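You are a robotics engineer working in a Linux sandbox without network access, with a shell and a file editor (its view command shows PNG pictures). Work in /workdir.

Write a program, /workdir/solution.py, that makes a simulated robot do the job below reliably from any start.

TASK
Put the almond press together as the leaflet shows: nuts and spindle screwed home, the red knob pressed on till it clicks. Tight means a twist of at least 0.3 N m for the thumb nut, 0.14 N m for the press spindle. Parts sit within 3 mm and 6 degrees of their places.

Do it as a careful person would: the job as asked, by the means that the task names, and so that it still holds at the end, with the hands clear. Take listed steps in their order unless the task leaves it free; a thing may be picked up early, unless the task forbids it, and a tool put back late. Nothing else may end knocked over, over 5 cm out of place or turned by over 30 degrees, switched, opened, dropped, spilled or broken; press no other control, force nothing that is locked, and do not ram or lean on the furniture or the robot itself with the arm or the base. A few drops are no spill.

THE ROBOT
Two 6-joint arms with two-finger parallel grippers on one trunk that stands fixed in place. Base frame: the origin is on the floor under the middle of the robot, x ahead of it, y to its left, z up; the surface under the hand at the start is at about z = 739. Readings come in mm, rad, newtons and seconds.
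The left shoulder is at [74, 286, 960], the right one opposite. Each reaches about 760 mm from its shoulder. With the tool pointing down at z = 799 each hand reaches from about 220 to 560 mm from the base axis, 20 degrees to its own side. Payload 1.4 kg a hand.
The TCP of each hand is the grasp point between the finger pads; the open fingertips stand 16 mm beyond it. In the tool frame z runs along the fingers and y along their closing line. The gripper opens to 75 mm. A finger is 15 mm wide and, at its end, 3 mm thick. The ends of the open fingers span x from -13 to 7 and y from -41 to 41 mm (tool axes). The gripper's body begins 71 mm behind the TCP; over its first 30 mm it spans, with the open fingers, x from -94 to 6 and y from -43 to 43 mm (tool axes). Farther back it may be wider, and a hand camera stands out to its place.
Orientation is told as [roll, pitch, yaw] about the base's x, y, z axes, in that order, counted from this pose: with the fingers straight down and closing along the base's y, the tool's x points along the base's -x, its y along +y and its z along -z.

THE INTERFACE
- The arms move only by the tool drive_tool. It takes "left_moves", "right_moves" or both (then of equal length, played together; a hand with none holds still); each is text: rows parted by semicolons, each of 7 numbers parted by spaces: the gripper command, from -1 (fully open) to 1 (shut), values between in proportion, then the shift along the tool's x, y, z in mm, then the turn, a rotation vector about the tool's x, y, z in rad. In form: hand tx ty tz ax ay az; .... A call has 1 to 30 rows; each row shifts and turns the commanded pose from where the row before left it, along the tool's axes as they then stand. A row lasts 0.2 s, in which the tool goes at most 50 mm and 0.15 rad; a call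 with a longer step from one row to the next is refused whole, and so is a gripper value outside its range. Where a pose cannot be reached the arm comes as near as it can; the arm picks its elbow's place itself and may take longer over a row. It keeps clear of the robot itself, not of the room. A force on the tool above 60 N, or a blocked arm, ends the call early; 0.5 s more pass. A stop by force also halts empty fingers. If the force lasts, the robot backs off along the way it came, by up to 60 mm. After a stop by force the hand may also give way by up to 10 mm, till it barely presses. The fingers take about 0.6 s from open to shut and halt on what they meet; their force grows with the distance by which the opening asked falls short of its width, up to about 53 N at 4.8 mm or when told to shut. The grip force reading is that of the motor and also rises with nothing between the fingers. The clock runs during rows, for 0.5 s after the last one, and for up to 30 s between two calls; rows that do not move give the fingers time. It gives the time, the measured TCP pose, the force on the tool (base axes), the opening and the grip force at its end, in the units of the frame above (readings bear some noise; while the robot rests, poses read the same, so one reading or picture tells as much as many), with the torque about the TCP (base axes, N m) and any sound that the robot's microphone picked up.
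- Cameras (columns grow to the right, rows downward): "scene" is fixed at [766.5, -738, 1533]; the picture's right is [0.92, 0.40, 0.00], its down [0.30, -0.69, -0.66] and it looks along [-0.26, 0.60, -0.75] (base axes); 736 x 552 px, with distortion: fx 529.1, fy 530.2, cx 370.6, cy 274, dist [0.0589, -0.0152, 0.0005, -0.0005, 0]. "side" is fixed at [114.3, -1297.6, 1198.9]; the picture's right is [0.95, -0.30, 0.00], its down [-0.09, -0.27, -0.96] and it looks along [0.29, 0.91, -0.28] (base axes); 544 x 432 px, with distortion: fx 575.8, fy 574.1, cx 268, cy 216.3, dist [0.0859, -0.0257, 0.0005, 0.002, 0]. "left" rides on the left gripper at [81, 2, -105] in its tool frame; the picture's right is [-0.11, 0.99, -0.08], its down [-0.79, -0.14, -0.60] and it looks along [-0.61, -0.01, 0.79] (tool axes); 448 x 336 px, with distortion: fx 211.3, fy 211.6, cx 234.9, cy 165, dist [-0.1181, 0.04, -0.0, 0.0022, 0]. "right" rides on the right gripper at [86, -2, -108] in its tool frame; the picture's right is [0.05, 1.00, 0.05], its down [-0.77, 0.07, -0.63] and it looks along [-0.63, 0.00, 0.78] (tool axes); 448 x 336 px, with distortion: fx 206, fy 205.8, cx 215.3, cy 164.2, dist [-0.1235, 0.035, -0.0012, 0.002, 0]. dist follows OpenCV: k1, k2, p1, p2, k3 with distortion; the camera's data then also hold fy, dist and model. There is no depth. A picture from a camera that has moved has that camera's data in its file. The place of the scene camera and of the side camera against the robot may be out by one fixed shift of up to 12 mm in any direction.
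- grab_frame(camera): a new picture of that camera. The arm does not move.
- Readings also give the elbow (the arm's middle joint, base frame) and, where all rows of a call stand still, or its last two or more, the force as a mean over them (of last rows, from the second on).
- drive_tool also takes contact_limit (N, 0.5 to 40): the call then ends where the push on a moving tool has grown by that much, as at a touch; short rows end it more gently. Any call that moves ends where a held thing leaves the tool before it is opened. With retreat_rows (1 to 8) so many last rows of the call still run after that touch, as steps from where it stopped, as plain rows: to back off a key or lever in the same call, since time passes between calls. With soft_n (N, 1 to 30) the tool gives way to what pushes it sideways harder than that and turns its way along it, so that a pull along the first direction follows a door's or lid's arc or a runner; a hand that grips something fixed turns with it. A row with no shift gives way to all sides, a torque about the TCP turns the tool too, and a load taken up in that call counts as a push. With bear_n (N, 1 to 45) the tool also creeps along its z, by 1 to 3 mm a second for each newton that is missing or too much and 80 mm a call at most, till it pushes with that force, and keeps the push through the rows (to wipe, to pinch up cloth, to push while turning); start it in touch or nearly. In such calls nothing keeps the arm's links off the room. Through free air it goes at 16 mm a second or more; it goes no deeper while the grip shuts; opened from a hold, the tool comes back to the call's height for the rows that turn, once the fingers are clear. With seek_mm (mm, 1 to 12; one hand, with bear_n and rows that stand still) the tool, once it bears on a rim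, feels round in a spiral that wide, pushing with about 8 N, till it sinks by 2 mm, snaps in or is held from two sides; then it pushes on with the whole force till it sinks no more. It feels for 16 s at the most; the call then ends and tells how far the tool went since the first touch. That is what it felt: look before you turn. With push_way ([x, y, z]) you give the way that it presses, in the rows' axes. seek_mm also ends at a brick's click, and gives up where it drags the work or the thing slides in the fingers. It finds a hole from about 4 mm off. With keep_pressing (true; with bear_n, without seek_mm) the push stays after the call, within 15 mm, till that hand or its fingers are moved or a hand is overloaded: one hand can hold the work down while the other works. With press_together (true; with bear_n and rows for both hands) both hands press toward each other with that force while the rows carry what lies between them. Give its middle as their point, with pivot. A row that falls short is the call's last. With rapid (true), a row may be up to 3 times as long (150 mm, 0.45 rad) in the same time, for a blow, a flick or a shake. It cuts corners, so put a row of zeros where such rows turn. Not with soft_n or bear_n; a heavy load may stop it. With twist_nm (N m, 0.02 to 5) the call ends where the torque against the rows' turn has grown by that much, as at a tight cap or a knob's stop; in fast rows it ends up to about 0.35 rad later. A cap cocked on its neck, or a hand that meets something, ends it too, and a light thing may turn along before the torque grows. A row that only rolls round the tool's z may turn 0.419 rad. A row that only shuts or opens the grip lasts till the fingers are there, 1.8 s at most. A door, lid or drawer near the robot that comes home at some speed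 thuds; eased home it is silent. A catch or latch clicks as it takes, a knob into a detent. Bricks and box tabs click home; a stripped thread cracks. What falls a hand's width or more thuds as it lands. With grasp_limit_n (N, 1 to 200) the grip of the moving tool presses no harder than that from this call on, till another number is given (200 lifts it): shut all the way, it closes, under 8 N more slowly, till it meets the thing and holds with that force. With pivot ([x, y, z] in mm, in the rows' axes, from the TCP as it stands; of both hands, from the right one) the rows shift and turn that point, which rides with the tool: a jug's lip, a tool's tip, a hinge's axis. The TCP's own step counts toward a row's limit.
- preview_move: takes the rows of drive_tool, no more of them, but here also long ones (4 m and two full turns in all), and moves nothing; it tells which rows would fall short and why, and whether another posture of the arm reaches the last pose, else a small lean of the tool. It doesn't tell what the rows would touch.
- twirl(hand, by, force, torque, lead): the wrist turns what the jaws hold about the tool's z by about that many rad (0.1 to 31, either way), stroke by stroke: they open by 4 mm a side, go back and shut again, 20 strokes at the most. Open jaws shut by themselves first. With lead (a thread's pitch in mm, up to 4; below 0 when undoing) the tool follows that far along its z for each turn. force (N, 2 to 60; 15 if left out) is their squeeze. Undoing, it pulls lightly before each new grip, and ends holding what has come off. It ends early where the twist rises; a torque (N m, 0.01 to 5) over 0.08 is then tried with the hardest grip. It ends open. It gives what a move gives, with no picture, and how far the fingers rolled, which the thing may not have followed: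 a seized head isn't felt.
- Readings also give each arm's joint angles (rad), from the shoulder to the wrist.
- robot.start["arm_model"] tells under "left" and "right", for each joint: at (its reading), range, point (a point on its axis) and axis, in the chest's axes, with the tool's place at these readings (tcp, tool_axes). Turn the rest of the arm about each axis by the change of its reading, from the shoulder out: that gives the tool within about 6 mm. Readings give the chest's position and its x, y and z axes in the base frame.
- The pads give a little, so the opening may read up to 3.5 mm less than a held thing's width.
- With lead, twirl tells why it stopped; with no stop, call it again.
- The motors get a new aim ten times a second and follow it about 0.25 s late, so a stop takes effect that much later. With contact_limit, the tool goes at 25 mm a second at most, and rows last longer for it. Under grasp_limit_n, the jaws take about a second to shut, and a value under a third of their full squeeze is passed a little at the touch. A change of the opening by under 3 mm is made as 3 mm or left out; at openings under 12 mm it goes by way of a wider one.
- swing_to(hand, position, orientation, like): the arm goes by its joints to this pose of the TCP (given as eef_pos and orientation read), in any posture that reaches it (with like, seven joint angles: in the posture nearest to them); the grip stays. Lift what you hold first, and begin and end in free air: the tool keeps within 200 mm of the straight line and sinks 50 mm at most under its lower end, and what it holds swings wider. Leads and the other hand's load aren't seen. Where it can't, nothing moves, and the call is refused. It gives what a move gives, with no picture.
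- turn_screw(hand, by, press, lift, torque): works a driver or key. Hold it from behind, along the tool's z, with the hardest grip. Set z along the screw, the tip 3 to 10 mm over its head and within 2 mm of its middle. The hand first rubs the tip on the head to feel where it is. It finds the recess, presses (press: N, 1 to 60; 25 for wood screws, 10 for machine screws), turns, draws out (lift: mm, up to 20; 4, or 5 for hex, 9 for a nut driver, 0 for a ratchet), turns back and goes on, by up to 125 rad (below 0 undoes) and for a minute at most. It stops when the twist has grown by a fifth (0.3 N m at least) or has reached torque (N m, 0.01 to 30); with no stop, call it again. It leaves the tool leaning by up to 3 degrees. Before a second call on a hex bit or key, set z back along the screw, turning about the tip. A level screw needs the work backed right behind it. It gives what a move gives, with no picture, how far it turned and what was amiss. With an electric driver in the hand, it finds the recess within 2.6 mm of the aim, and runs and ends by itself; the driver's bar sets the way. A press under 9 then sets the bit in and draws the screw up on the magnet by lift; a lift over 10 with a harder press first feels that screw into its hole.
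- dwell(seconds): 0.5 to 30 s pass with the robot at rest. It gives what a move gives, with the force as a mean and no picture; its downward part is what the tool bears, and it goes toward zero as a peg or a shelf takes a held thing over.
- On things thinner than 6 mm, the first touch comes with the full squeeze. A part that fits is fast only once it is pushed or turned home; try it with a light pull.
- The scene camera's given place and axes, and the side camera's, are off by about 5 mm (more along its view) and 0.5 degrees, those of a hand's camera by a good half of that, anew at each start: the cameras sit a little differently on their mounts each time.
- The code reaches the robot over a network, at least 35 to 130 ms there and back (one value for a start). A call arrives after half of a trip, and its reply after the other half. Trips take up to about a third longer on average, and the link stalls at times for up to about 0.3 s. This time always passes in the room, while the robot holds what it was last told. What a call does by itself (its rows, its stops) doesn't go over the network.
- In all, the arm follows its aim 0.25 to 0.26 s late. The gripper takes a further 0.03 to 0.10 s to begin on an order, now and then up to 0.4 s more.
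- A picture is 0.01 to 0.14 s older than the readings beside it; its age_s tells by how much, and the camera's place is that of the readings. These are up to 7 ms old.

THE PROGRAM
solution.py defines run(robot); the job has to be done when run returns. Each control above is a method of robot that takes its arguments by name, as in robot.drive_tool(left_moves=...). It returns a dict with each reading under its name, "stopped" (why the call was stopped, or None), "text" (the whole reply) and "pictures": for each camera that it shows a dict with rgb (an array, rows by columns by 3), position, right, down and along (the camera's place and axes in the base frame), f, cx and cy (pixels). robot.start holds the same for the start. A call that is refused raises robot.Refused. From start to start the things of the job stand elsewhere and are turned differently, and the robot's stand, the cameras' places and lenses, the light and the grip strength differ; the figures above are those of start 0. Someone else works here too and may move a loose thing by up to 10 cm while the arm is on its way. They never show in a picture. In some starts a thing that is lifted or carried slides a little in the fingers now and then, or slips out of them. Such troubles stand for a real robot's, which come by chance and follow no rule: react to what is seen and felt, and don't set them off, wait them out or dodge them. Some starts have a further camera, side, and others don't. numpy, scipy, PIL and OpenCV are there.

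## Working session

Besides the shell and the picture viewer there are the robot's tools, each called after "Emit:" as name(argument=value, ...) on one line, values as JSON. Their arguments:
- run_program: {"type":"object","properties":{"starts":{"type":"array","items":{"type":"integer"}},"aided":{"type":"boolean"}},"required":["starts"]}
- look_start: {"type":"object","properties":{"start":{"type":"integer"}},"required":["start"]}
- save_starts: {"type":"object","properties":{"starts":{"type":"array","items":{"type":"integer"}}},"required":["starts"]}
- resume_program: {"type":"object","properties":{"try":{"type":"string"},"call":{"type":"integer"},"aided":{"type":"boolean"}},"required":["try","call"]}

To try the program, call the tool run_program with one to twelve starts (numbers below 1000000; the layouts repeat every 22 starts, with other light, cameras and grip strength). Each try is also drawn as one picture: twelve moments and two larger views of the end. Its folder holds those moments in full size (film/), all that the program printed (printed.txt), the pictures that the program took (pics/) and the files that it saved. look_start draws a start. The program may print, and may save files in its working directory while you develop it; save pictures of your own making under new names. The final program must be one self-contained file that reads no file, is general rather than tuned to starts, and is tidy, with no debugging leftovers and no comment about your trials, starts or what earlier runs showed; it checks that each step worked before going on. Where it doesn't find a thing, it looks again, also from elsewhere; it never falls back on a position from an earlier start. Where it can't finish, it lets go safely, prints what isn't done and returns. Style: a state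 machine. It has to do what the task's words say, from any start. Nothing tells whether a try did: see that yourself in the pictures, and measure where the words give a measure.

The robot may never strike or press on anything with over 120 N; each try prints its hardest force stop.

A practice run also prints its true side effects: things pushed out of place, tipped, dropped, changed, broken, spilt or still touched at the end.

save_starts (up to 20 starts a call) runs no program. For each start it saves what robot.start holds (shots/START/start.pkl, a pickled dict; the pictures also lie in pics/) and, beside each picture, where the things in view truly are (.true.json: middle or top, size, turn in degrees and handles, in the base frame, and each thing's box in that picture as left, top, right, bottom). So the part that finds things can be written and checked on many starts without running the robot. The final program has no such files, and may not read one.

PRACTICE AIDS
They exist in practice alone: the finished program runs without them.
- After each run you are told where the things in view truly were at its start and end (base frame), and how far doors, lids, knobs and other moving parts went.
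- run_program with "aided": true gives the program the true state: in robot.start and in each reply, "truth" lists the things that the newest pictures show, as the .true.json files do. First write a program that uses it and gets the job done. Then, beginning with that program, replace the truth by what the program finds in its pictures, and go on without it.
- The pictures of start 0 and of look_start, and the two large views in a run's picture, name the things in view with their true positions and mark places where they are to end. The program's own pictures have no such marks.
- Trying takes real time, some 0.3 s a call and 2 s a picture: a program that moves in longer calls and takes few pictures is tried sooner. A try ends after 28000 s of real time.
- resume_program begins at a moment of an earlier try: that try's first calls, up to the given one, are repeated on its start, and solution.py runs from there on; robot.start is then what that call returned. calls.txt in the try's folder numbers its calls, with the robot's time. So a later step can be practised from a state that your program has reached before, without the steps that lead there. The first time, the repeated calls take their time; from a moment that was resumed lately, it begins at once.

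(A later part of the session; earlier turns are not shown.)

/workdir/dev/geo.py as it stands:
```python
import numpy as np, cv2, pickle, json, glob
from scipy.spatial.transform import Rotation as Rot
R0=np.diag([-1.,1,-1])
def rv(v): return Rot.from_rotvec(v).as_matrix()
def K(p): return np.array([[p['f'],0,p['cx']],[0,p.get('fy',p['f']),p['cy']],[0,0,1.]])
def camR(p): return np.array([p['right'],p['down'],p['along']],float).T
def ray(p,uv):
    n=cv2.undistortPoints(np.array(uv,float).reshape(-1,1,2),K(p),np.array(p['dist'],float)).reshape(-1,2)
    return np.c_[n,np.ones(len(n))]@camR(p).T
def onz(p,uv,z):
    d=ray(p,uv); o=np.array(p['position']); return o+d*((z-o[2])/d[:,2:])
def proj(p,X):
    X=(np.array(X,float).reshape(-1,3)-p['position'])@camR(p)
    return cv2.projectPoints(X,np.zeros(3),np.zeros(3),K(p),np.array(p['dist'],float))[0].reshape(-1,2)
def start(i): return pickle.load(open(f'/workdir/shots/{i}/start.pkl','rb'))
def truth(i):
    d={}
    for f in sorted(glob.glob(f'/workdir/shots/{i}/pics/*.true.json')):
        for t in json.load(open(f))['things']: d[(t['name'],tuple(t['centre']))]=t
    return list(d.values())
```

View /workdir/v/a.png

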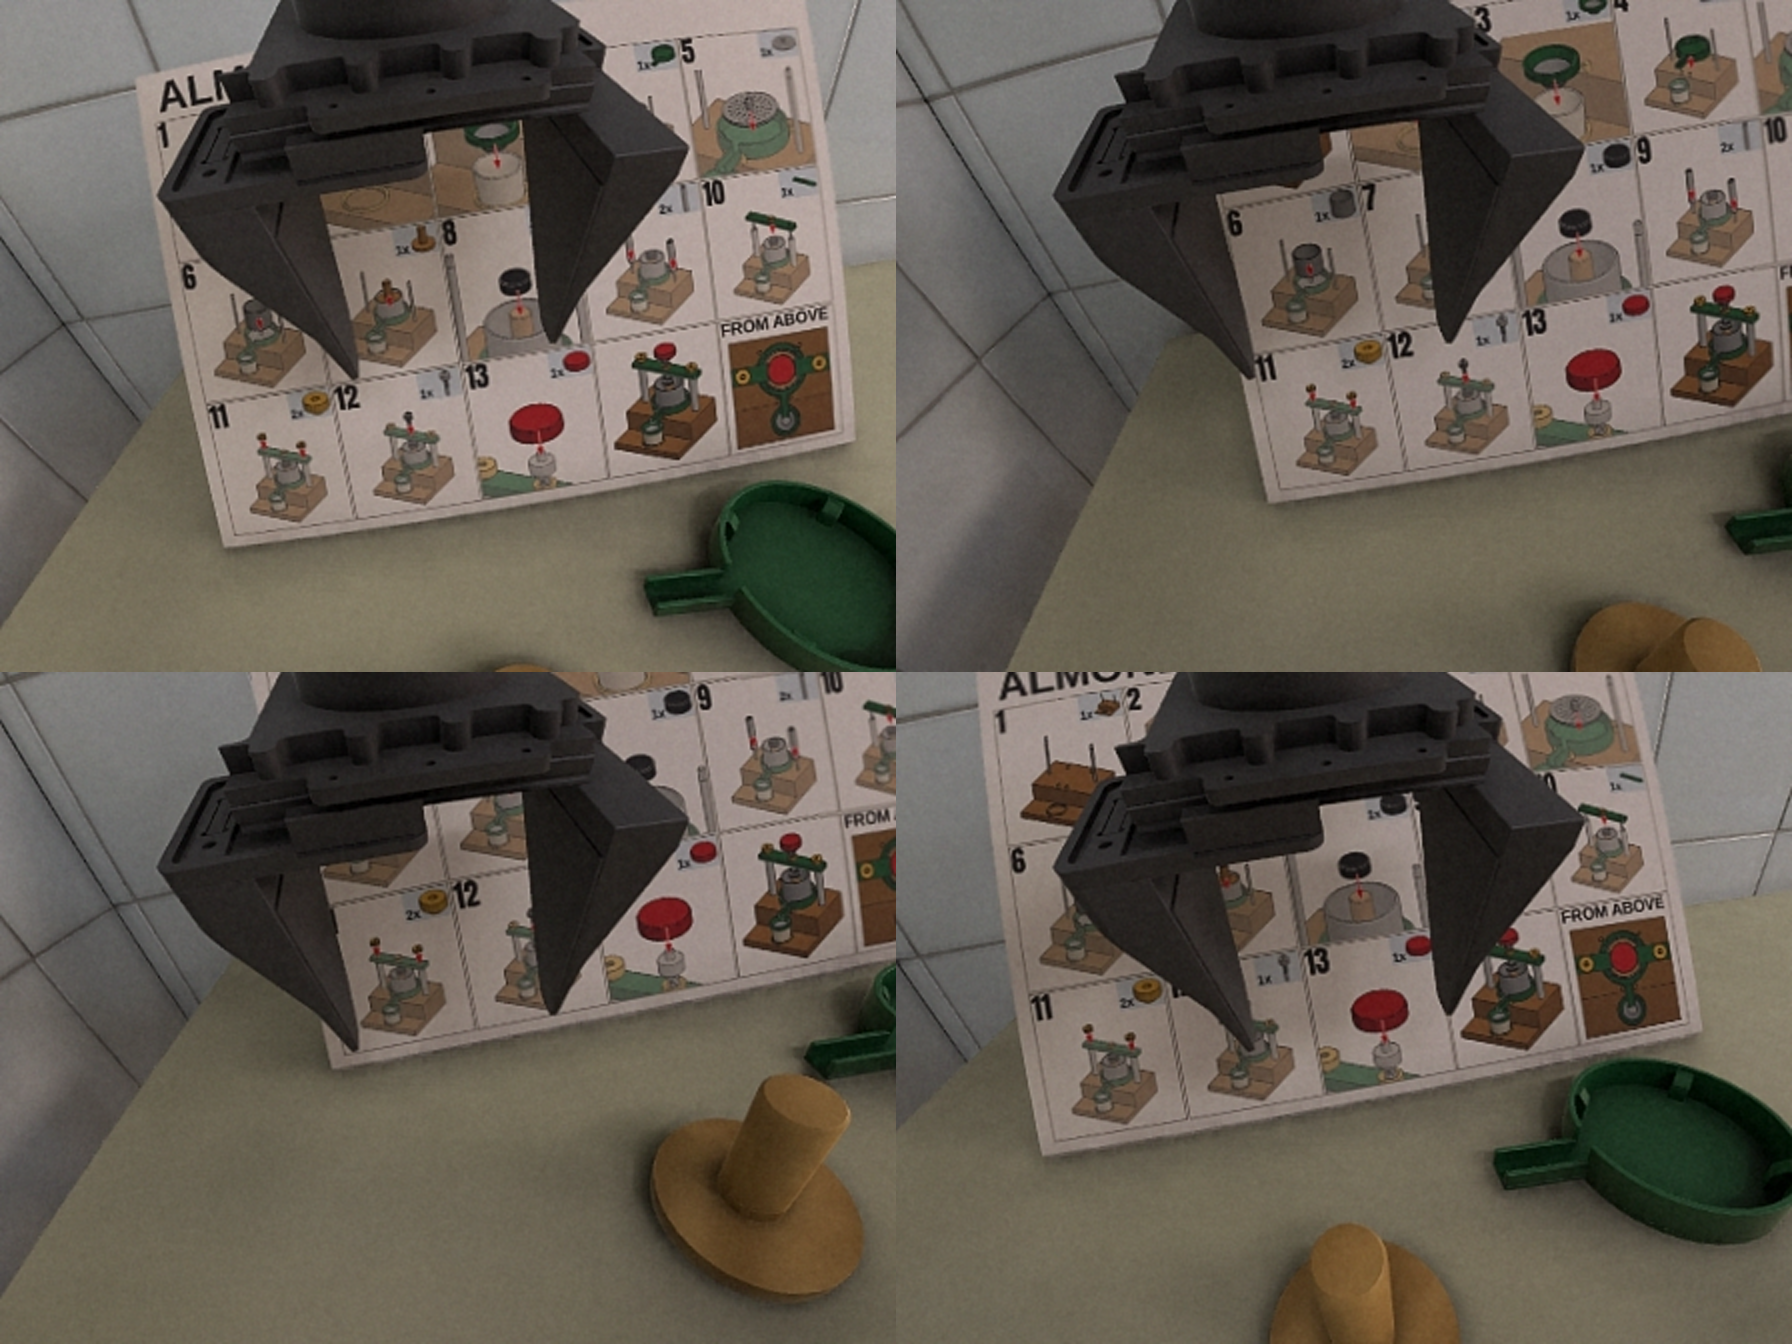

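```bash
cd /workdir
cat >> dev/geo.py <<'E'
SH={'left':np.array([60,300,960.]),'right':np.array([60,-300,960.])}
def Rz(a): return rv([0,0,a])
def Ry(a): return rv([0,a,0])
def Rx(a): return rv([a,0,0])
def ori2R(o): return Rot.from_euler('xyz',o).as_matrix()@R0
def R2ori(R): return Rot.from_matrix(R@R0.T).as_euler('xyz')
def pose(R,p):
    T=np.eye(4); T[:3,:3]=R; T[:3,3]=p; return T
def canon(h,j):
    j=np.array(j,float)[[0,1,3,4,5,6]]; j[4]-=np.pi/2
    if h=='left': j[[0,4,5]]*=-1
    return j
def fk(h,q,full=False):
    R=Rz(q[0]); p0=SH[h]; p1=p0+R@[20,0,0]; ay=R[:,1]
    p2=p1+R@Ry(q[1])@[0,0,264]; p3=p2+R@Ry(q[1]+q[2])@[-60,0,245]
    R=R@Ry(q[1]+q[2]+q[3]); p4=p3+R@[0,0,73.95]; a4=R[:,0]
    R=R@Rx(q[4])@Rz(q[5]); T=pose(R,p4+R@[44,0,166.3])
    if full: return T,np.array([p0,p1,p2,p3,p4,p4]),np.array([[0,0,1],ay,ay,ay,a4,R[:,2]])
    return T
def jac(h,q):
    T,P,A=fk(h,q,True); return np.vstack([np.cross(A,T[:3,3]-P).T,A.T])
def ik(h,T):
    R=T[:3,:3]; W=T[:3,3]-R@[44,0,166.3]-SH[h]; q0=np.arctan2(W[1],W[0])
    M=Rz(-q0)@R; z=M[:,2]; q4=-np.arcsin(z[1]); ph=np.arctan2(z[0],z[2])%(2*np.pi)
    N=(Ry(ph)@Rx(q4)).T@M; q5=np.arctan2(N[1,0],N[0,0])
    r=np.hypot(W[0],W[1])-20-73.95*np.sin(ph); z=W[2]-73.95*np.cos(ph); a,b=264,np.hypot(60,245)
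    c=(r*r+z*z-a*a-b*b)/(2*a*b)
    if abs(c)>1: return None
    e=np.arccos(c); q1=np.arctan2(r,z)-np.arctan2(b*np.sin(e),a+b*c); q2=e+np.arctan2(60,245)
    return np.array([q0,q1,q2,ph-q1-q2,q4,q5])
E
cat > /tmp/m.py <<'E'
import sys; sys.path.insert(0,'dev')
from geo import *
np.set_printoptions(precision=4,suppress=True,linewidth=200)
for i in range(0,20,4):
    s=start(i)
    for h in SH:
        m=s['arm_model'][h]; q=canon(h,m['at']); T=fk(h,q)
        print(h,T[:3,3]-[0,0,960]-m['tcp'],Rot.from_matrix(T[:3,:3]@np.array(m['tool_axes']).T).as_rotvec(),T[:3,3]-s[h+'_eef_pos'],Rot.from_matrix(T[:3,:3]@ori2R(s[h+'_orientation']).T).as_rotvec(),abs(ik(h,T)-q).max().round(6),s['chest position'])
q=canon('left',[0.183, 1.051, 0.0, 0.564, 1.241, 1.723, 0.489]); T=fk('left',q); print(T[:3,3],R2ori(T[:3,:3]))
E
python3 /tmp/m.py
cat > solution.py <<'E'
import sys,time; sys.path.insert(0,'/workdir/dev')
from geo import *
def run(robot):
    h='right'; log=[]
    T=pose(R0,[380,-300,930]); 
    r=robot.swing_to(hand=h,position=[380,-300,930],orientation=[0,0,0]); qc=ik(h,T)
    def rec(tag,r): log.append((tag,qc.copy(),{k:v for k,v in r.items() if k!='pictures'},time.time()))
    rec('swing',r)
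    rec('dwell',robot.dwell(seconds=1))
    rec('zero',robot.drive_tool(right_moves='-1 0 0 0 0 0 0'))
    rec('zero',robot.drive_tool(right_moves='-1 0 0 0 0 0 0'))
    rec('dwell',robot.dwell(seconds=1))
    def go(q,tag,n=1,still=0):
        nonlocal T,qc
        rows=[]
        for k in range(1,n+1):
            N=fk(h,qc+(q-qc)*k/n); D=np.linalg.inv(T)@N; T=N
            rows.append('-1 '+' '.join('%.5f'%v for v in [*D[:3,3],*Rot.from_matrix(D[:3,:3]).as_rotvec()]))
        qc=q.copy()
        rec(tag,robot.drive_tool(right_moves=';'.join(rows+['-1 0 0 0 0 0 0']*still)))
    for j in range(6):
        e=np.eye(6)[j]; st=0.006 if j<3 else 0.02
        go(qc+e*0.1,f'j{j}big',2); rec('dwell',robot.dwell(seconds=1))
        for k in range(2): go(qc+e*st,f'j{j}+')
        for k in range(7): go(qc-e*st,f'j{j}-')
        go(qc-e*(0.1-5*st)-e*0.05,f'j{j}big-',3); rec('dwell',robot.dwell(seconds=1))
    q0=qc.copy(); rng=np.random.default_rng(0)
    for k in range(12):
        go(q0+rng.uniform(-.1,.1,6),'rand',[4,8,16][k%3]);rec('dwell',robot.dwell(seconds=1))
    pickle.dump(log,open('log.pkl','wb'))
E
```

```text
left [ 0.0214 -0.0066  0.0537] [-0.0004 -0.0517  0.0002] [ 0.0214 -0.2066  0.0537] [0.0006 0.     0.0006] 0.0 [0.0, 0.1, 960.1]
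right [-0.0251  0.0548  0.0098] [ 0.0001 -0.0221 -0.0001] [ 0.0749 -0.1452  0.1098] [-0.0001 -0.001  -0.0005] 0.0 [0.0, 0.1, 960.1]
left [-0.0157 -0.0086  0.0214] [-0.0001 -0.0302 -0.0002] [-0.0157 -0.0086  0.0214] [-0.0007  0.0009  0.0003] 0.0 [0.0, -0.1, 960.0]
right [-0.0027  0.0134  0.076 ] [ 0.0004  0.0783 -0.0004] [-0.0027  0.1134  0.176 ] [ 0.0014  0.0011 -0.0004] 0.0 [0.0, -0.1, 960.0]
left [-0.0041 -0.006   0.0639] [-0.0001 -0.0258 -0.0002] [ 0.0959 -0.206   0.0639] [ 0.0005 -0.0009 -0.0012] 0.0 [0.2, -0.1, 960.1]
right [0.0491 0.0511 0.0337] [ 0.0005  0.0613 -0.0001] [-0.1509 -0.0489 -0.1663] [ 0.0003 -0.0004 -0.0006] 0.0 [0.2, -0.1, 960.1]
left [-0.0327  0.0617  0.0861] [-0.     -0.0244  0.0002] [-0.0327  0.0617  0.0861] [ 0.001  -0.0003  0.    ] 0.0 [0.1, 0.1, 960.0]
right [-0.0246  0.061   0.0685] [ 0.0001 -0.0191  0.0003] [-0.1246 -0.039   0.1685] [ 0.0003 -0.0005  0.0003] 0.0 [0.1, 0.1, 960.0]
left [0.0619 0.0274 0.0602] [ 0.0001  0.001  -0.    ] [ 0.0619 -0.0726  0.0602] [0.0002 0.0002 0.0001] 0.0 [-0.2, -0.0, 960.0]
right [-0.0425  0.0419  0.0033] [-0.     -0.0028 -0.0001] [-0.3425 -0.2581 -0.0967] [ 0.001   0.0007 -0.0005] 0.0 [-0.2, -0.0, 960.0]
[579.3648 208.7462 897.6208] [-0.0041 -0.3226  0.3286]
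```

Emit:
run_program(starts=[0])

```text
start 0: the program ran to its end; ended at 127 s after 107 calls; force stops 0; side effects: none; picture: runs/003_start0/film.png
truly, at the start (base frame, mm): press base middle [476.0, -94.0, 839.0], turned -166.0 degrees; catch cup middle [309.0, -40.0, 757.0], turned 131.0 degrees; cup strainer middle [254.0, 220.0, 752.0], turned -147.0 degrees; drip pan middle [413.0, 134.0, 751.0], turned -70.0 degrees; sieve plate middle [290.0, 366.0, 749.0], turned 52.0 degrees; pulp basket middle [429.0, 373.0, 768.0], turned -8.0 degrees; press ram middle [589.0, 248.0, 772.0], turned -91.0 degrees; thrust cap middle [690.0, -434.0, 746.0], turned -46.0 degrees; press yoke middle [465.0, -355.0, 749.0], turned -73.0 degrees; spacer tube middle [585.0, -302.0, 794.0], turned -168.0 degrees; spacer tube middle [590.0, -365.0, 794.0], turned -8.0 degrees; press spindle middle [643.0, -159.0, 750.0], turned -49.0 degrees; press knob middle [372.0, -398.0, 747.0], turned 142.0 degrees; thumb nut middle [377.0, -314.0, 747.0], turned 87.0 degrees; thumb nut middle [576.0, -518.0, 747.0], turned 36.0 degrees; spindle holder middle [590.0, -365.0, 753.0], turned -85.0 degrees
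truly, at the end (base frame, mm): press base middle [476.0, -94.0, 839.0], turned -166.0 degrees; catch cup middle [309.0, -40.0, 757.0], turned 131.0 degrees; cup strainer middle [254.0, 220.0, 752.0], turned -147.0 degrees; drip pan middle [413.0, 134.0, 751.0], turned -70.0 degrees; sieve plate middle [290.0, 366.0, 749.0], turned 52.0 degrees; pulp basket middle [429.0, 373.0, 768.0], turned -8.0 degrees; press ram middle [589.0, 248.0, 772.0], turned -91.0 degrees; thrust cap middle [690.0, -434.0, 746.0], turned -46.0 degrees; press yoke middle [465.0, -355.0, 749.0], turned -73.0 degrees; spacer tube middle [585.0, -302.0, 794.0], turned -168.0 degrees; spacer tube middle [590.0, -365.0, 794.0], turned -8.0 degrees; press spindle middle [643.0, -159.0, 750.0], turned -49.0 degrees; press knob middle [372.0, -398.0, 747.0], turned 142.0 degrees; thumb nut middle [377.0, -314.0, 747.0], turned 87.0 degrees; thumb nut middle [576.0, -518.0, 747.0], turned 36.0 degrees; spindle holder middle [590.0, -365.0, 753.0], turned -85.0 degrees
```

```bash
cd /workdir; cat > /tmp/m.py <<'E'
import sys; sys.path.insert(0,'dev')
from geo import *
np.set_printoptions(precision=2,suppress=True,linewidth=200)
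log=pickle.load(open('runs/003_start0/log.pkl','rb')); h='right'
for tag,qc,r,t in log:
    q=canon(h,r[h+'_joint angles']); J=jac(h,q); J[:3]/=1000
    tau=J.T@np.r_[r[h+'_ft_force'],r[h+'_wrist_torque']]
    print(f"{tag:7s}",' '.join('%4.0f'%v for v in (q-qc)*1000),'|',' '.join('%5.2f'%v for v in tau))
print(log[-1][3]-log[0][3]); print(log[-1][2]['text'][:400])
E
python3 /tmp/m.py
```

```text
swing      2  -12   26   24    3   31 |  0.17  0.95  2.15  1.32 -0.15  0.11
dwell      0  -12   19   20    3   14 | -0.26  0.86  2.12  1.39  0.08  0.08
zero       0  -12   19   20    3   14 | -0.18  0.99  2.15  1.31  0.06  0.07
zero       0  -12   19   20    3   14 | -0.13  0.64  1.71  1.20  0.03  0.06
dwell      0  -12   19   20    3   14 |  0.22  0.81  1.79  1.11 -0.16  0.13
j0big     -4  -13   21   17    2   14 | -0.25  0.67  2.09  1.53  0.12  0.03
dwell     -4  -13   21   17    2   14 | -0.15  0.89  2.07  1.31  0.04  0.05
j0+       -5  -13   21   17    2   14 | -0.04  0.85  1.87  1.16 -0.01  0.04
j0+       -7  -13   21   15    2   14 | -0.19  0.68  1.75  1.22  0.08  0.05
j0-       -3  -13   21   15    2   14 | -0.17  0.78  1.96  1.30  0.03  0.09
j0-        1  -13   21   15    2   14 |  0.16  0.47  1.27  0.91 -0.09  0.04
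j0-        4  -13   21   11    2   14 |  0.14  0.93  1.96  1.17 -0.12  0.14
j0-        8  -13   17   13    2   12 |  0.34  0.72  2.18  1.51 -0.18  0.10
j0-        9  -13   17   13    2   12 |  0.08  0.79  1.95  1.27 -0.03  0.05
j0-        8  -13   17   13    2   10 |  0.30  0.94  2.23  1.38 -0.16  0.13
j0-        9  -13   17   13    2   10 |  0.36  0.72  2.23  1.60 -0.19  0.11
j0big-     3  -12   16   13    3   10 |  0.17  0.71  2.19  1.57 -0.10  0.11
dwell      3  -12   16   13    3   10 |  0.44  0.89  2.12  1.36 -0.23  0.14
j1big      5  -17   17   15    5   10 | -0.13  0.81  2.14  1.47  0.08  0.03
dwell      5  -17   17   15    5   10 | -0.02  0.85  2.39  1.64 -0.06  0.07
j1+        5  -23   17   15    5   10 |  0.02  0.49  1.80  1.38 -0.01  0.06
j1+        5  -26   17   13    5   10 |  0.15  0.21  1.65  1.47 -0.11  0.11
j1-        5  -20   17   15    5   10 |  0.29  0.58  2.14  1.63 -0.16  0.09
j1-        5  -16   17   15    3   10 |  0.18  1.00  2.10  1.24 -0.18  0.18
j1-        5  -10   17   13    5   10 |  0.10  0.61  1.19  0.71 -0.06  0.10
j1-        5   -4   16   15    5   10 |  0.06  0.74  1.77  1.12 -0.08  0.10
j1-        5    2   16   13    3   10 |  0.01  0.72  0.85  0.32 -0.03  0.11
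j1-        5    8   16   15    3   10 |  0.10  0.73  1.45  0.83 -0.06  0.12
j1-        5   13   16   13    5   10 |  0.19  0.43  0.31  0.04 -0.15  0.13
j1big-     3   23   12   11    3   10 |  0.26  0.26 -0.28 -0.44 -0.16  0.09
dwell      5   23   12   11    3   10 | -0.11  0.54  0.16 -0.23  0.09  0.05
j2big      5   24  -21   13    3   10 |  0.23 -0.64 -2.10 -1.36 -0.14  0.07
dwell      3   24  -21   13    3   10 |  0.15 -0.60 -1.87 -1.19 -0.05  0.05
j2+        3   23  -12   13    3   10 | -0.03 -0.55 -2.25 -1.54 -0.00  0.08
j2+        3   24  -16   15    3   10 | -0.02 -0.29 -1.68 -1.30  0.06  0.09
j2-        5   24  -10   15    5   10 | -0.04 -0.20 -1.41 -1.12 -0.03  0.09
j2-        3   24   -4   15    3   10 |  0.10  0.20 -1.11 -1.15 -0.08  0.11
j2-        3   24    2   15    3   10 |  0.33  0.43  0.35 -0.00 -0.21  0.13
j2-        3   23    8   13    3   10 | -0.03  0.48 -0.45 -0.73  0.04  0.08
j2-        5   24   14   15    3   10 |  0.25  0.99  1.06  0.17 -0.16  0.13
j2-        3   24   15   15    3   10 |  0.05  0.99  0.79 -0.07 -0.04  0.04
j2-        3   24   12   15    3   10 |  0.23  0.72  0.80  0.14 -0.16  0.13
j2big-     3   23   13   11    3   10 |  0.26  1.34  1.19  0.15 -0.14  0.10
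dwell      3   23   13   11    3   10 |  0.03  0.82  0.56 -0.04 -0.03  0.08
j3big      3   23   13  -26    3   10 |  0.43  0.46  0.07 -0.41 -0.24  0.12
dwell      5   23   13  -17    3   10 |  0.06  0.69  0.26 -0.40 -0.03  0.06
j3+        5   23   13  -25    5   10 |  0.06  0.76  0.45 -0.30 -0.02  0.06
j3+        3   23   13  -26    3   10 |  0.04  0.75  0.16 -0.59 -0.02  0.12
j3-        5   23   13   -4    3   10 | -0.21  0.91  0.97  0.09  0.08  0.01
j3-        5   23   13   13    3   10 | -0.40  0.26 -0.09 -0.27  0.20  0.04
j3-        5   23   13   20    3   10 |  0.03  0.66 -0.01 -0.47 -0.03  0.04
j3-        3   23   13   18    3   10 | -0.04  0.44 -0.21 -0.47  0.02  0.08
j3-        3   23   13   24    3   10 | -0.10  0.69  0.25 -0.21  0.01  0.08
j3-        3   23   13   21    3   10 |  0.13  0.46  0.06 -0.22 -0.11  0.14
j3-        5   23   13   18    3   10 |  0.01  0.56 -0.23 -0.60 -0.01  0.07
j3big-     5   23   13   25    3   10 |  0.06  0.59  0.39  0.02 -0.04  0.06
dwell      3   23   13   23    3   10 |  0.32  0.64  0.48  0.05 -0.17  0.10
j4big      3   23   13   18  -23   10 |  0.15  0.83  0.43 -0.13 -0.24  0.12
dwell      5   23   13   18  -18   10 | -0.17  0.80  0.57 -0.01 -0.10  0.04
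j4+        3   23   13   16  -26   10 |  0.34  0.63  0.05 -0.31 -0.31  0.10
j4+        5   23   13   16  -22   10 |  0.05  0.88  0.66  0.03 -0.14  0.04
j4-        5   23   13   16    2   10 |  0.24  0.85  0.43 -0.16 -0.23  0.14
j4-        5   23   13   18   18   10 | -0.15  0.97  0.66 -0.07  0.10  0.08
j4-        3   23   13   18   21   10 |  0.26  0.91  0.83  0.22 -0.05  0.05
j4-        5   23   13   18   24   10 | -0.13  0.76  0.70  0.16  0.07  0.07
j4-        3   23   13   18   23   10 |  0.29  0.81  0.63  0.07 -0.13  0.04
j4-        5   23   13   18   22   10 | -0.20  0.79  0.50 -0.02  0.15  0.01
j4-        3   23   13   18   21   10 |  0.27  0.86  0.63  0.03 -0.05  0.07
j4big-     5   23   13   18   22   10 |  0.16  0.44 -0.15 -0.39  0.02  0.05
dwell      3   23   13   18   17   10 |  0.12  0.77  0.39 -0.12 -0.03  0.08
j5big      3   23   13   14   17  -27 |  0.17  0.43  0.54  0.24  0.02 -0.11
dwell      5   23   13   14   17  -16 | -0.13  0.98  0.95  0.20  0.22 -0.09
j5+        3   23   13   14   15  -22 |  0.16  0.89  0.67  0.04  0.04 -0.09
j5+        5   23   13   14   15  -20 |  0.40  0.42 -0.09 -0.33 -0.07 -0.05
j5-        5   23   13   14   15    4 | -0.49  0.56 -0.02 -0.38  0.34 -0.04
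j5-        3   23   13   14   15   20 |  0.17  0.44 -0.08 -0.35 -0.05  0.18
j5-        5   23   13   14   15   19 |  0.26  0.51 -0.26 -0.53 -0.10  0.15
j5-        5   23   13   14   15   19 |  0.01  0.57  0.01 -0.35  0.01  0.12
j5-        3   23   13   14   13   18 | -0.11  0.75  0.07 -0.39  0.09  0.09
j5-        3   23   13   14   13   20 |  0.12  0.41 -0.30 -0.52 -0.07  0.10
j5-        3   23   13   14   13   19 | -0.22  0.37 -0.08 -0.28  0.11  0.12
j5big-     5   23   13   14   13   22 |  0.24  0.45 -0.23 -0.46 -0.11  0.13
dwell      5   23   13   14   13   20 |  0.13  0.62  0.21 -0.17 -0.02  0.11
rand      -7   28   22   23  -21  -23 | -0.01  1.07  0.79  0.10 -0.03 -0.13
dwell     -7   28   20   16  -17  -19 | -0.28  1.03  0.14 -0.48  0.08 -0.13
rand      -2  -23   -9  -26  -15   13 |  0.01 -0.71 -0.06  0.41 -0.10  0.12
dwell     -2  -23   -9  -20  -15   13 | -0.21 -0.52 -0.25  0.09 -0.06  0.10
rand      -7   31  -15   23  -19  -21 | -0.35 -0.75 -2.82 -2.04  0.18 -0.20
dwell     -9   29  -13   20  -17  -17 | -0.28 -0.57 -2.79 -2.18  0.09 -0.17
rand       8  -16   19   19   16  -19 |  0.23  1.05  2.57  1.85  0.01 -0.08
dwell      8  -16   19   19   16  -14 |  0.12  0.68  1.93  1.49  0.05 -0.08
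rand      -8   -9   -9  -26   15  -15 | -0.38 -0.70 -1.20 -0.63  0.36 -0.15
dwell     -8   -9   -9  -22   15  -15 | -0.31 -0.67 -0.74 -0.22  0.30 -0.17
rand      -7  -10   20   18   22   16 | -0.32  0.62  1.38  0.96  0.18  0.11
dwell     -5  -10   20   18   22   16 | -0.24  0.74  1.47  0.98  0.15  0.06
rand      11  -19  -13   25   13   11 |  0.39 -0.59 -0.24  0.33 -0.17  0.13
dwell     11  -19  -13   19   13   13 |  0.49 -0.64 -0.48  0.15 -0.22  0.15
rand      -4   22   27  -25   23  -19 |  0.00  0.96  0.58 -0.30  0.17 -0.15
dwell     -4   22   27  -24   21  -19 | -0.21  0.67  0.38 -0.24  0.27 -0.16
rand       6  -24  -12   17  -23    9 |  0.22 -0.87 -0.71  0.06 -0.24  0.12
dwell      6  -24  -12   17  -23    7 |  0.17 -0.74 -0.21  0.46 -0.18  0.14
rand      -4   23   20  -26   25   11 | -0.18  1.05  0.83 -0.10  0.20  0.03
dwell     -4   23   20  -20   22   11 | -0.79  0.83  0.58 -0.15  0.47 -0.03
rand      -8   14   27   17    4  -21 | -0.01  1.09  1.58  0.84  0.11 -0.08
dwell     -8   14   22   17    4  -19 | -0.40  0.89  1.35  0.76  0.32 -0.13
rand       5  -20  -19   23  -23  -19 |  0.67 -1.34 -0.95  0.10 -0.39  0.03
dwell      5  -20  -19   22  -23  -19 |  0.27 -1.28 -1.01 -0.02 -0.19 -0.09
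62.947943449020386
t: 126.8
left_eef_pos: [271.2, 53.1, 984.0]
left_orientation: [-0.002, -0.026, -0.014]
left_ft_force: [-0.1, -0.6, -0.1]
left_mean force: [-0.1, -0.27, 0.01]
left_wrist_torque: [0.02, 0.01, 0.02]
left_opening: 75.0
left_finger_force: 0.0
left_joint angles: [0.778, 0.304, 0.0, 1.454, 1.365, 1.588, 0.764]
left_elbow: [130.1, 229.9, 1212.2]
right_eef_pos: [430.2, -330.1, 943.9]
right_orientation: [0.
```

```bash
cd /workdir
cat > dev/xarm.py <<'E'
from geo import *
import time
LO=np.array([-2.5,-1.5,0.33,-1.5,-1.5,-2.03]); HI=np.array([2.5,2.0,3.0,1.5,1.5,2.03])
DEAD=np.array([7,22,17,22,20,18])*1e-3
def tool(p,az=0,tilt=0,roll=0): return pose(Rz(az)@Ry(-tilt)@R0@Rz(roll),p)
def okq(q): return q is not None and (q>LO).all() and (q<HI).all()
class Arm:
    def __init__(s,robot,h):
        s.r=robot; s.h=h; s.g=-1; s.last=robot.start; s.log=[]
    def sync(s):
        T=fk(s.h,s.q); T[2,3]+=10; s.T=T; s.qc=ik(s.h,T)
        s.last=s.r.swing_to(hand=s.h,position=T[:3,3].tolist(),orientation=R2ori(T[:3,:3]).tolist())
    @property
    def q(s): return canon(s.h,s.last[s.h+'_joint angles'])
    @property
    def P(s): return pose(ori2R(s.last[s.h+'_orientation']),s.last[s.h+'_eef_pos'])
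    def send(s,qs,tag='',**kw):
        for i in range(0,len(qs),30):
            rows=[]
            for q in qs[i:i+30]:
                N=fk(s.h,q); D=np.linalg.inv(s.T)@N; s.T=N; s.qc=np.array(q)
                rows.append('%.4f '%s.g+' '.join('%.5f'%v for v in [*D[:3,3],*Rot.from_matrix(D[:3,:3]).as_rotvec()]))
            s.last=s.r.drive_tool(**{s.h+'_moves':';'.join(rows)},**kw)
            s.log.append((tag,s.qc.copy(),{k:v for k,v in s.last.items() if k!='pictures'}))
            if s.last['stopped']: print('STOP',tag,s.last['stopped'])
        return s.last
    def path(s,q,mm=35,rad=.12,q0=None):
        q0=s.qc if q0 is None else q0
        for n in range(1,200):
            qs=[q0+(q-q0)*k/n for k in range(n+1)]; Ts=[fk(s.h,x) for x in qs]
            if all(np.linalg.norm(a[:3,3]-b[:3,3])<mm and Rot.from_matrix(a[:3,:3].T@b[:3,:3]).magnitude()<rad for a,b in zip(Ts,Ts[1:])): return qs[1:]
    def goq(s,q,still=1,**kw):
        q=q+DEAD*np.clip((q-s.q)/.004,-1,1); return s.send(s.path(q,**kw)+[q]*still)
    def go(s,T,**kw):
        q=ik(s.h,T)
        if not okq(q): print('unreachable',T[:3,3].round(),q); return None
        return s.goq(q,**kw)
    def grip(s,g,**kw): s.g=g; return s.send([s.qc]*2,**kw)
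    def az(s,p): return np.arctan2(p[1]-SH[s.h][1],p[0]-SH[s.h][0])
    def show(s,tag=''):
        r=s.last;h=s.h; print(tag,r[h+'_eef_pos'],r[h+'_orientation'],'F',r[h+'_ft_force'],r[h+'_wrist_torque'],'open',r[h+'_opening'],r[h+'_finger_force'],'dq',((s.q-s.qc)*1000).round().astype(int),r['stopped'])
shots=[]
def snap(robot,cam,tag,last):
    r=robot.grab_frame(camera=cam); shots.append(dict(tag=tag,cam=cam,pic=r['pictures'][cam],truth=r.get('truth'),read={k:v for k,v in last.items() if k!='pictures'})); return r
def save(): pickle.dump(shots,open('shots.pkl','wb'))
E
cat > solution.py <<'E'
import sys,time; sys.path.insert(0,'/workdir/dev')
from xarm import *
def run(robot):
    L,R=Arm(robot,'left'),Arm(robot,'right'); L.sync(); R.sync()
    tr={t['name']:np.array(t['centre']) for t in robot.start['truth']}; z0=749
    L.go(tool([280,350,1000]))
    def view(A,p,daz,tilt,roll,tag):
        if A.go(tool(p,A.az(p)+daz,tilt,roll),still=4): r=snap(robot,A.h,tag,A.last); return r
    b=tr['press base']
    for dx,dy,z,tilt,roll in [(-100,0,1000,0,0),(0,0,1000,.15,0),(20,0,985,.3,.8),(20,0,985,.3,-.8),(20,0,985,.3,-1.7),(20,0,985,.3,1.7),(20,-70,975,.2,0),(20,-70,975,.7,0),(-40,0,980,.3,0),(-40,0,880,.1,0),(20,0,860,.2,0),(-60,0,860,.5,0),(-60,0,1000,.2,0)]:
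        r=view(R,[b[0]+dx,b[1]+dy,z],0,tilt,roll,'base')
    print(r.keys())
    for A,names in((R,['catch cup','press spindle','sieve plate','thrust cap','press yoke','cup strainer','spacer tube','press ram']),(L,['drip pan','pulp basket','press knob'])):
        for n in names:
            c=tr[n]; top=2*c[2]-z0; d=np.hypot(*(c-SH[A.h])[:2]); t0=max(0,(d-470)/200)
            if n in('press ram',): top=z0+90
            view(A,[c[0],c[1],top+90],0,t0+.1*(t0>0),0,n)
            view(A,[c[0],c[1],top+35],0,t0,0,n)
            if t0<.4: view(A,[c[0],c[1],top+35],0,.6,0,n)
            A.go(tool([c[0],c[1],top+110],A.az(c),t0+.2))
        A.go(tool([300,SH[A.h][1],1000]))
    save()
    # gripper seen by the other hand
    L.go(tool([330,20,1010],0,0,0))
    for g in(-1,1):
        L.grip(g)
        for yaw in(0,-1.57):
            L.go(tool([300,60,1010],yaw,0,0))
            R.go(tool([290,-90,1050],1.57,.8,0),still=3); snap(robot,'right','hand',R.last); snap(robot,'side','hand',R.last); snap(robot,'left','hand',R.last)
    save()
    R.go(tool([300,-300,1000])); L.go(tool([300,300,1000]))
    R.grip(1)
    R.go(tool([b[0]+30,b[1]-150,860],.1,.2)); R.go(tool([b[0]+30,b[1]-150,z0+40],.1,.2))
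    for k in range(12):
        R.go(tool([b[0]+30,b[1]-110+20*k,z0+40],.1,.2)); R.show('push')
    snap(robot,'scene','push',R.last); save()
E
```

```text
(no output)
```

Emit:
run_program(starts=[11], aided=true)

```text
start 11: the program ran to its end; ended at 172 s after 134 calls; force stops 0; side effects: ap base is still touched; picture: runs/004_start11/film.png
truly, at the start (base frame, mm): press base middle [486.0, -118.0, 846.0], turned -83.0 degrees; catch cup middle [330.0, -133.0, 767.0], turned -158.0 degrees; cup strainer middle [658.0, -458.0, 761.0], turned 29.0 degrees; drip pan middle [540.0, 177.0, 760.0], turned 140.0 degrees; sieve plate middle [356.0, -475.0, 758.0], turned -16.0 degrees; pulp basket middle [544.0, 371.0, 777.0], turned 176.0 degrees; press ram middle [713.0, -124.0, 780.0], turned -141.0 degrees; thrust cap middle [467.0, -463.0, 755.0], turned 152.0 degrees; press yoke middle [558.0, -399.0, 758.0], turned -88.0 degrees; spacer tube middle [710.0, -220.0, 802.0], turned -51.0 degrees; spacer tube middle [698.0, -280.0, 802.0], turned -171.0 degrees; press spindle middle [414.0, -400.0, 759.0], turned 178.0 degrees; press knob middle [349.0, 209.0, 756.0], turned 74.0 degrees; thumb nut middle [430.0, 11.0, 757.0], turned -27.0 degrees; thumb nut middle [322.0, -279.0, 757.0], turned -20.0 degrees
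truly, at the end (base frame, mm): press base middle [490.0, 63.0, 846.0], turned -86.0 degrees; catch cup middle [330.0, -133.0, 767.0], turned -158.0 degrees; cup strainer middle [658.0, -458.0, 761.0], turned 29.0 degrees; drip pan middle [538.0, 221.0, 760.0], turned 136.0 degrees; sieve plate middle [356.0, -475.0, 758.0], turned -16.0 degrees; pulp basket middle [542.0, 371.0, 777.0], turned 177.0 degrees; press ram middle [713.0, -124.0, 780.0], turned -141.0 degrees; thrust cap middle [467.0, -463.0, 755.0], turned 152.0 degrees; press yoke middle [554.0, -400.0, 758.0], turned -89.0 degrees; spacer tube middle [710.0, -220.0, 802.0], turned -51.0 degrees; spacer tube middle [698.0, -280.0, 802.0], turned -171.0 degrees; press spindle middle [414.0, -400.0, 759.0], turned 178.0 degrees; press knob middle [349.0, 209.0, 756.0], turned 74.0 degrees; thumb nut middle [424.0, 165.0, 757.0], turned -32.0 degrees; thumb nut middle [322.0, -279.0, 757.0], turned -20.0 degrees; spindle holder middle [698.0, -280.0, 763.0], turned -101.0 degrees
unreachable [ 386. -118. 1000.] [ 5.09179667e-01  6.22030040e-01  9.25440718e-01  1.59412190e+00
 -0.00000000e+00 -5.58168603e-18]
unreachable [ 486. -118. 1000.] None
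dict_keys(['stopped', 'text', 'taken', 'truth', 'pictures'])
unreachable [ 330.   20. 1010.] [-0.72822149  0.66131533  0.81894568  1.66133165 -0.         -0.72822149]
unreachable [ 300.   60. 1010.] [-0.70162522  0.40545071  1.21545158  1.52069037 -0.         -0.70162522]
unreachable [ 300.   60. 1010.] [-0.86909911  0.40555228  1.21530729  1.52073308 -0.          0.70090089]
unreachable [ 300.   60. 1010.] [-0.70162522  0.40545071  1.21545158  1.52069037 -0.         -0.70162522]
unreachable [ 300.   60. 1010.] [-0.86909911  0.40555228  1.21530729  1.52073308 -0.          0.70090089]
push [515.3, -225.2, 788.8] [0.003, -0.203, 0.1] F [-10.1, -1.9, 0.9] [0.11, -0.06, 0.08] open 0.0 42.0 dq [ -1 -26  24 -28 -22 -13] None
push [516.8, -211.8, 790.4] [-0.001, -0.204, 0.084] F [-9.6, -4.0, 1.1] [0.23, -0.13, 0.02] open 0.0 42.0 dq [-14 -28  21 -24 -17 -10] None
push [517.9, -201.4, 792.6] [-0.026, -0.206, 0.075] F [-10.4, -6.1, 2.5] [0.39, -0.06, 0.04] open 0.0 42.7 dq [-27 -35  25 -19   9 -13] None
push [520.0, -183.1, 794.3] [-0.016, -0.211, 0.064] F [-9.8, -6.6, 2.5] [0.26, -0.07, -0.02] open 0.0 42.1 dq [-34 -38  26 -23  41 -11] None
push [521.7, -161.2, 794.7] [-0.011, -0.213, 0.07] F [-10.7, -8.8, 1.2] [0.44, -0.1, -0.06] open 0.0 42.3 dq [-33 -34  18 -20  33 -15] None
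push [521.6, -141.8, 794.9] [-0.009, -0.208, 0.072] F [-9.7, -6.1, 1.5] [0.17, -0.03, 0.0] open 0.0 42.0 dq [-34 -32  12 -13  31 -16] None
push [521.1, -119.3, 795.3] [-0.007, -0.211, 0.075] F [-10.6, -7.3, 1.3] [0.2, -0.05, -0.01] open 0.0 42.4 dq [-30 -38  22 -18  28 -15] None
push [521.5, -100.3, 795.9] [-0.008, -0.211, 0.072] F [-11.5, -9.4, 2.0] [0.31, 0.0, -0.01] open 0.0 42.2 dq [-31 -40  23 -18  23 -15] None
push [523.6, -80.2, 797.0] [-0.01, -0.21, 0.07] F [-10.7, -9.8, 1.5] [0.31, -0.06, 0.01] open 0.0 42.5 dq [-31 -31   0  -3  34 -12] None
push [523.0, -61.5, 796.9] [-0.01, -0.208, 0.071] F [-12.3, -10.3, 1.1] [0.29, -0.07, -0.01] open 0.0 42.7 dq [-33 -35  10  -4  34 -14] None
push [523.9, -42.2, 794.1] [-0.01, -0.206, 0.07] F [-10.5, -9.8, 0.2] [0.25, -0.06, 0.04] open 0.0 42.7 dq [-34 -29   9  -8  33 -14] None
unreachable [516.  -8. 789.] None
push [523.9, -42.2, 794.1] [-0.01, -0.206, 0.07] F [-10.5, -9.8, 0.2] [0.25, -0.06, 0.04] open 0.0 42.7 dq [-34 -29   9  -8  33 -14] None
```

```bash
cd /workdir
cat > dev/mont.py <<'E'
import cv2,numpy as np
def mont(ims,cols,path,scale=1,labels=None):
    ims=[cv2.resize(np.ascontiguousarray(i),None,fx=scale,fy=scale,interpolation=cv2.INTER_CUBIC if scale>1 else cv2.INTER_AREA) for i in ims]
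    H=max(i.shape[0] for i in ims);W=max(i.shape[1] for i in ims); rows=-(-len(ims)//cols)
    o=np.zeros((rows*H,cols*W,3),np.uint8)
    for k,i in enumerate(ims):
        if labels: cv2.putText(i,str(labels[k]),(3,14),0,.45,(255,255,0),1)
        o[k//cols*H:k//cols*H+i.shape[0],k%cols*W:k%cols*W+i.shape[1]]=i
    cv2.imwrite(path,o[...,::-1])
E
cat > /tmp/m.py <<'E'
import sys; sys.path.insert(0,'dev')
from geo import *; from mont import *
S=pickle.load(open('runs/004_start11/shots.pkl','rb'))
print([(i,s['tag']) for i,s in enumerate(S)])
b=[i for i,s in enumerate(S) if s['tag']=='base']
mont([S[i]['pic']['rgb'][::-1,::-1] for i in b],4,'v/a.png',1,b)
E
python3 /tmp/m.py
```

```text
[(0, 'base'), (1, 'base'), (2, 'base'), (3, 'base'), (4, 'base'), (5, 'base'), (6, 'base'), (7, 'base'), (8, 'base'), (9, 'base'), (10, 'base'), (11, 'catch cup'), (12, 'catch cup'), (13, 'catch cup'), (14, 'press spindle'), (15, 'press spindle'), (16, 'press spindle'), (17, 'sieve plate'), (18, 'sieve plate'), (19, 'sieve plate'), (20, 'thrust cap'), (21, 'thrust cap'), (22, 'thrust cap'), (23, 'press yoke'), (24, 'press yoke'), (25, 'press yoke'), (26, 'cup strainer'), (27, 'cup strainer'), (28, 'spacer tube'), (29, 'spacer tube'), (30, 'press ram'), (31, 'press ram'), (32, 'drip pan'), (33, 'drip pan'), (34, 'drip pan'), (35, 'pulp basket'), (36, 'pulp basket'), (37, 'pulp basket'), (38, 'press knob'), (39, 'press knob'), (40, 'press knob'), (41, 'hand'), (42, 'hand'), (43, 'hand'), (44, 'hand'), (45, 'hand'), (46, 'hand'), (47, 'hand'), (48, 'hand'), (49, 'hand'), (50, 'hand'), (51, 'hand'), (52, 'hand'), (53, 'push')]
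```

View /workdir/v/a.png

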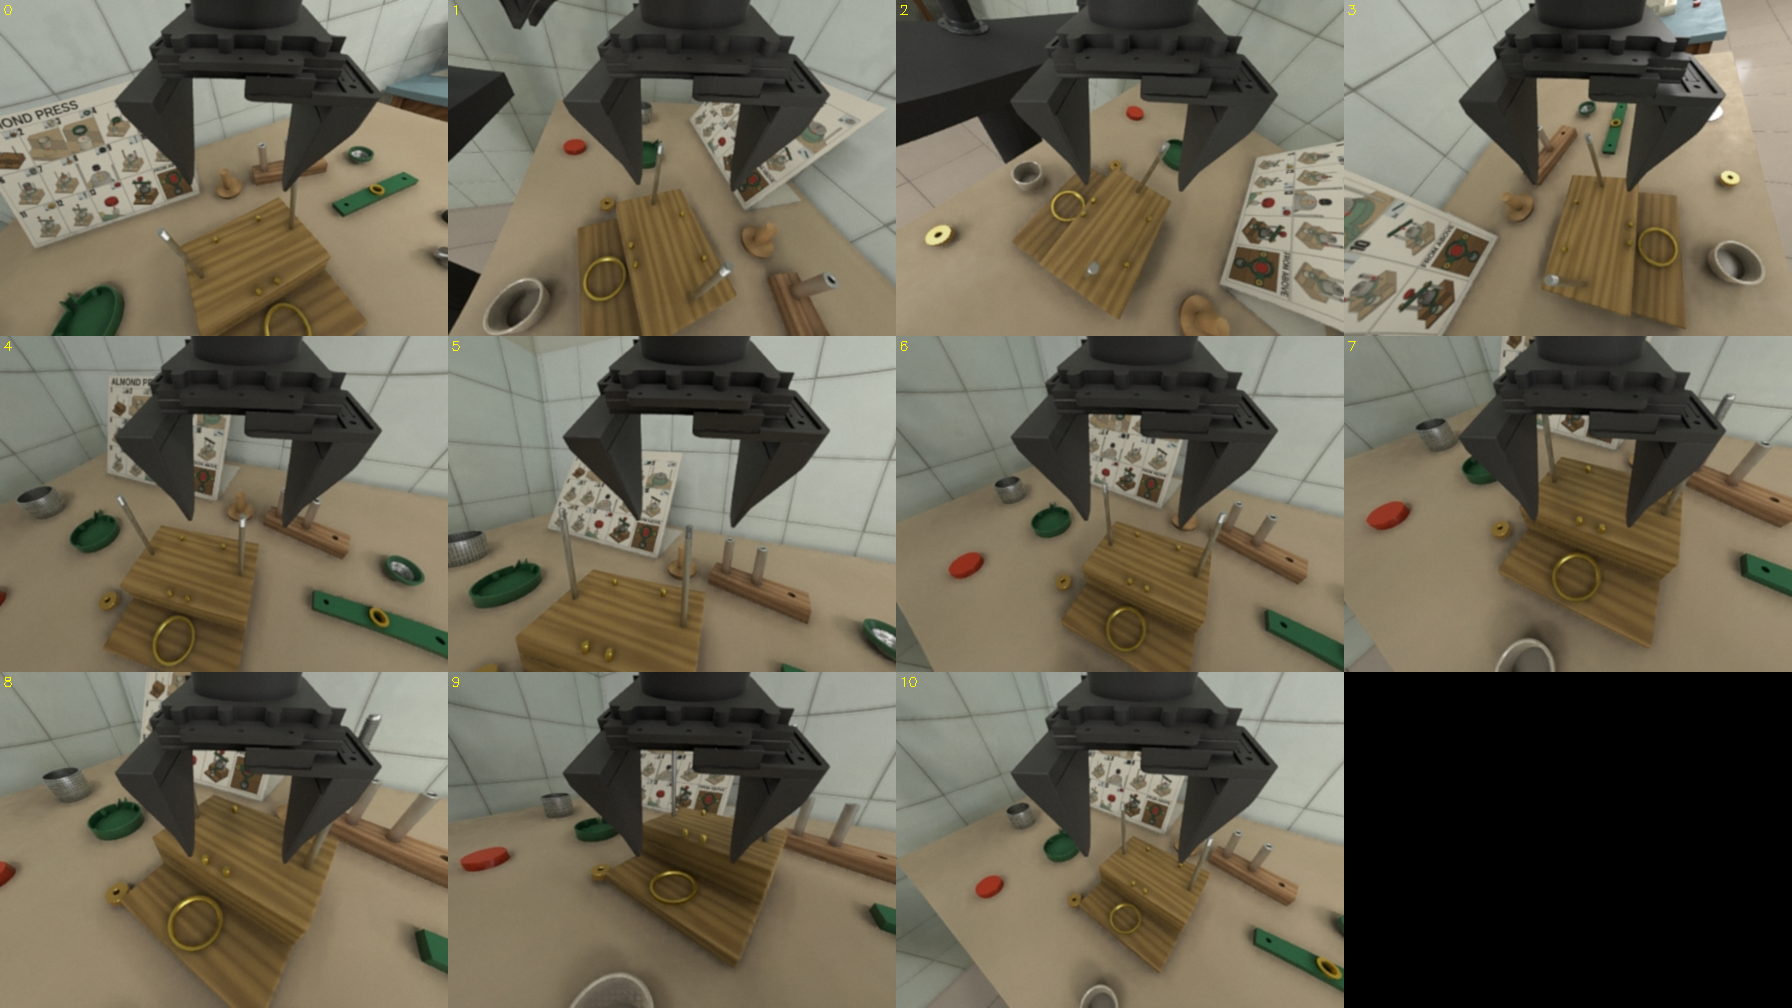

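```bash
cd /workdir; cat > /tmp/m.py <<'E'
import sys; sys.path.insert(0,'dev')
from geo import *; from mont import *
S=pickle.load(open('runs/004_start11/shots.pkl','rb'))
b=[12,13,15,16,18,19,21,22,24,25,27,29,31,33,34,36,37,39,40,9]
ims=[]
for i in b:
    s=S[i]; n=s['tag'] if i>10 else 'thumb nut'
    c=[t['centre'] for t in truth(11) if t['name']==n]
    uv=proj(s['pic'],c); uv=uv[np.argmin(np.linalg.norm(uv-[224,168],axis=1))] if i>10 else np.array([447-153,335-200])
    w=120 if n in('drip pan','pulp basket','press yoke','spacer tube') else 60 
    im=cv2.getRectSubPix(s['pic']['rgb'],(2*w,2*w),tuple(map(float,uv)))[::-1,::-1]
    ims.append(cv2.resize(im,(360,360),interpolation=cv2.INTER_CUBIC))
mont(ims,5,'v/a.png',1,b)
E
python3 /tmp/m.py
```

```text
(no output)
```

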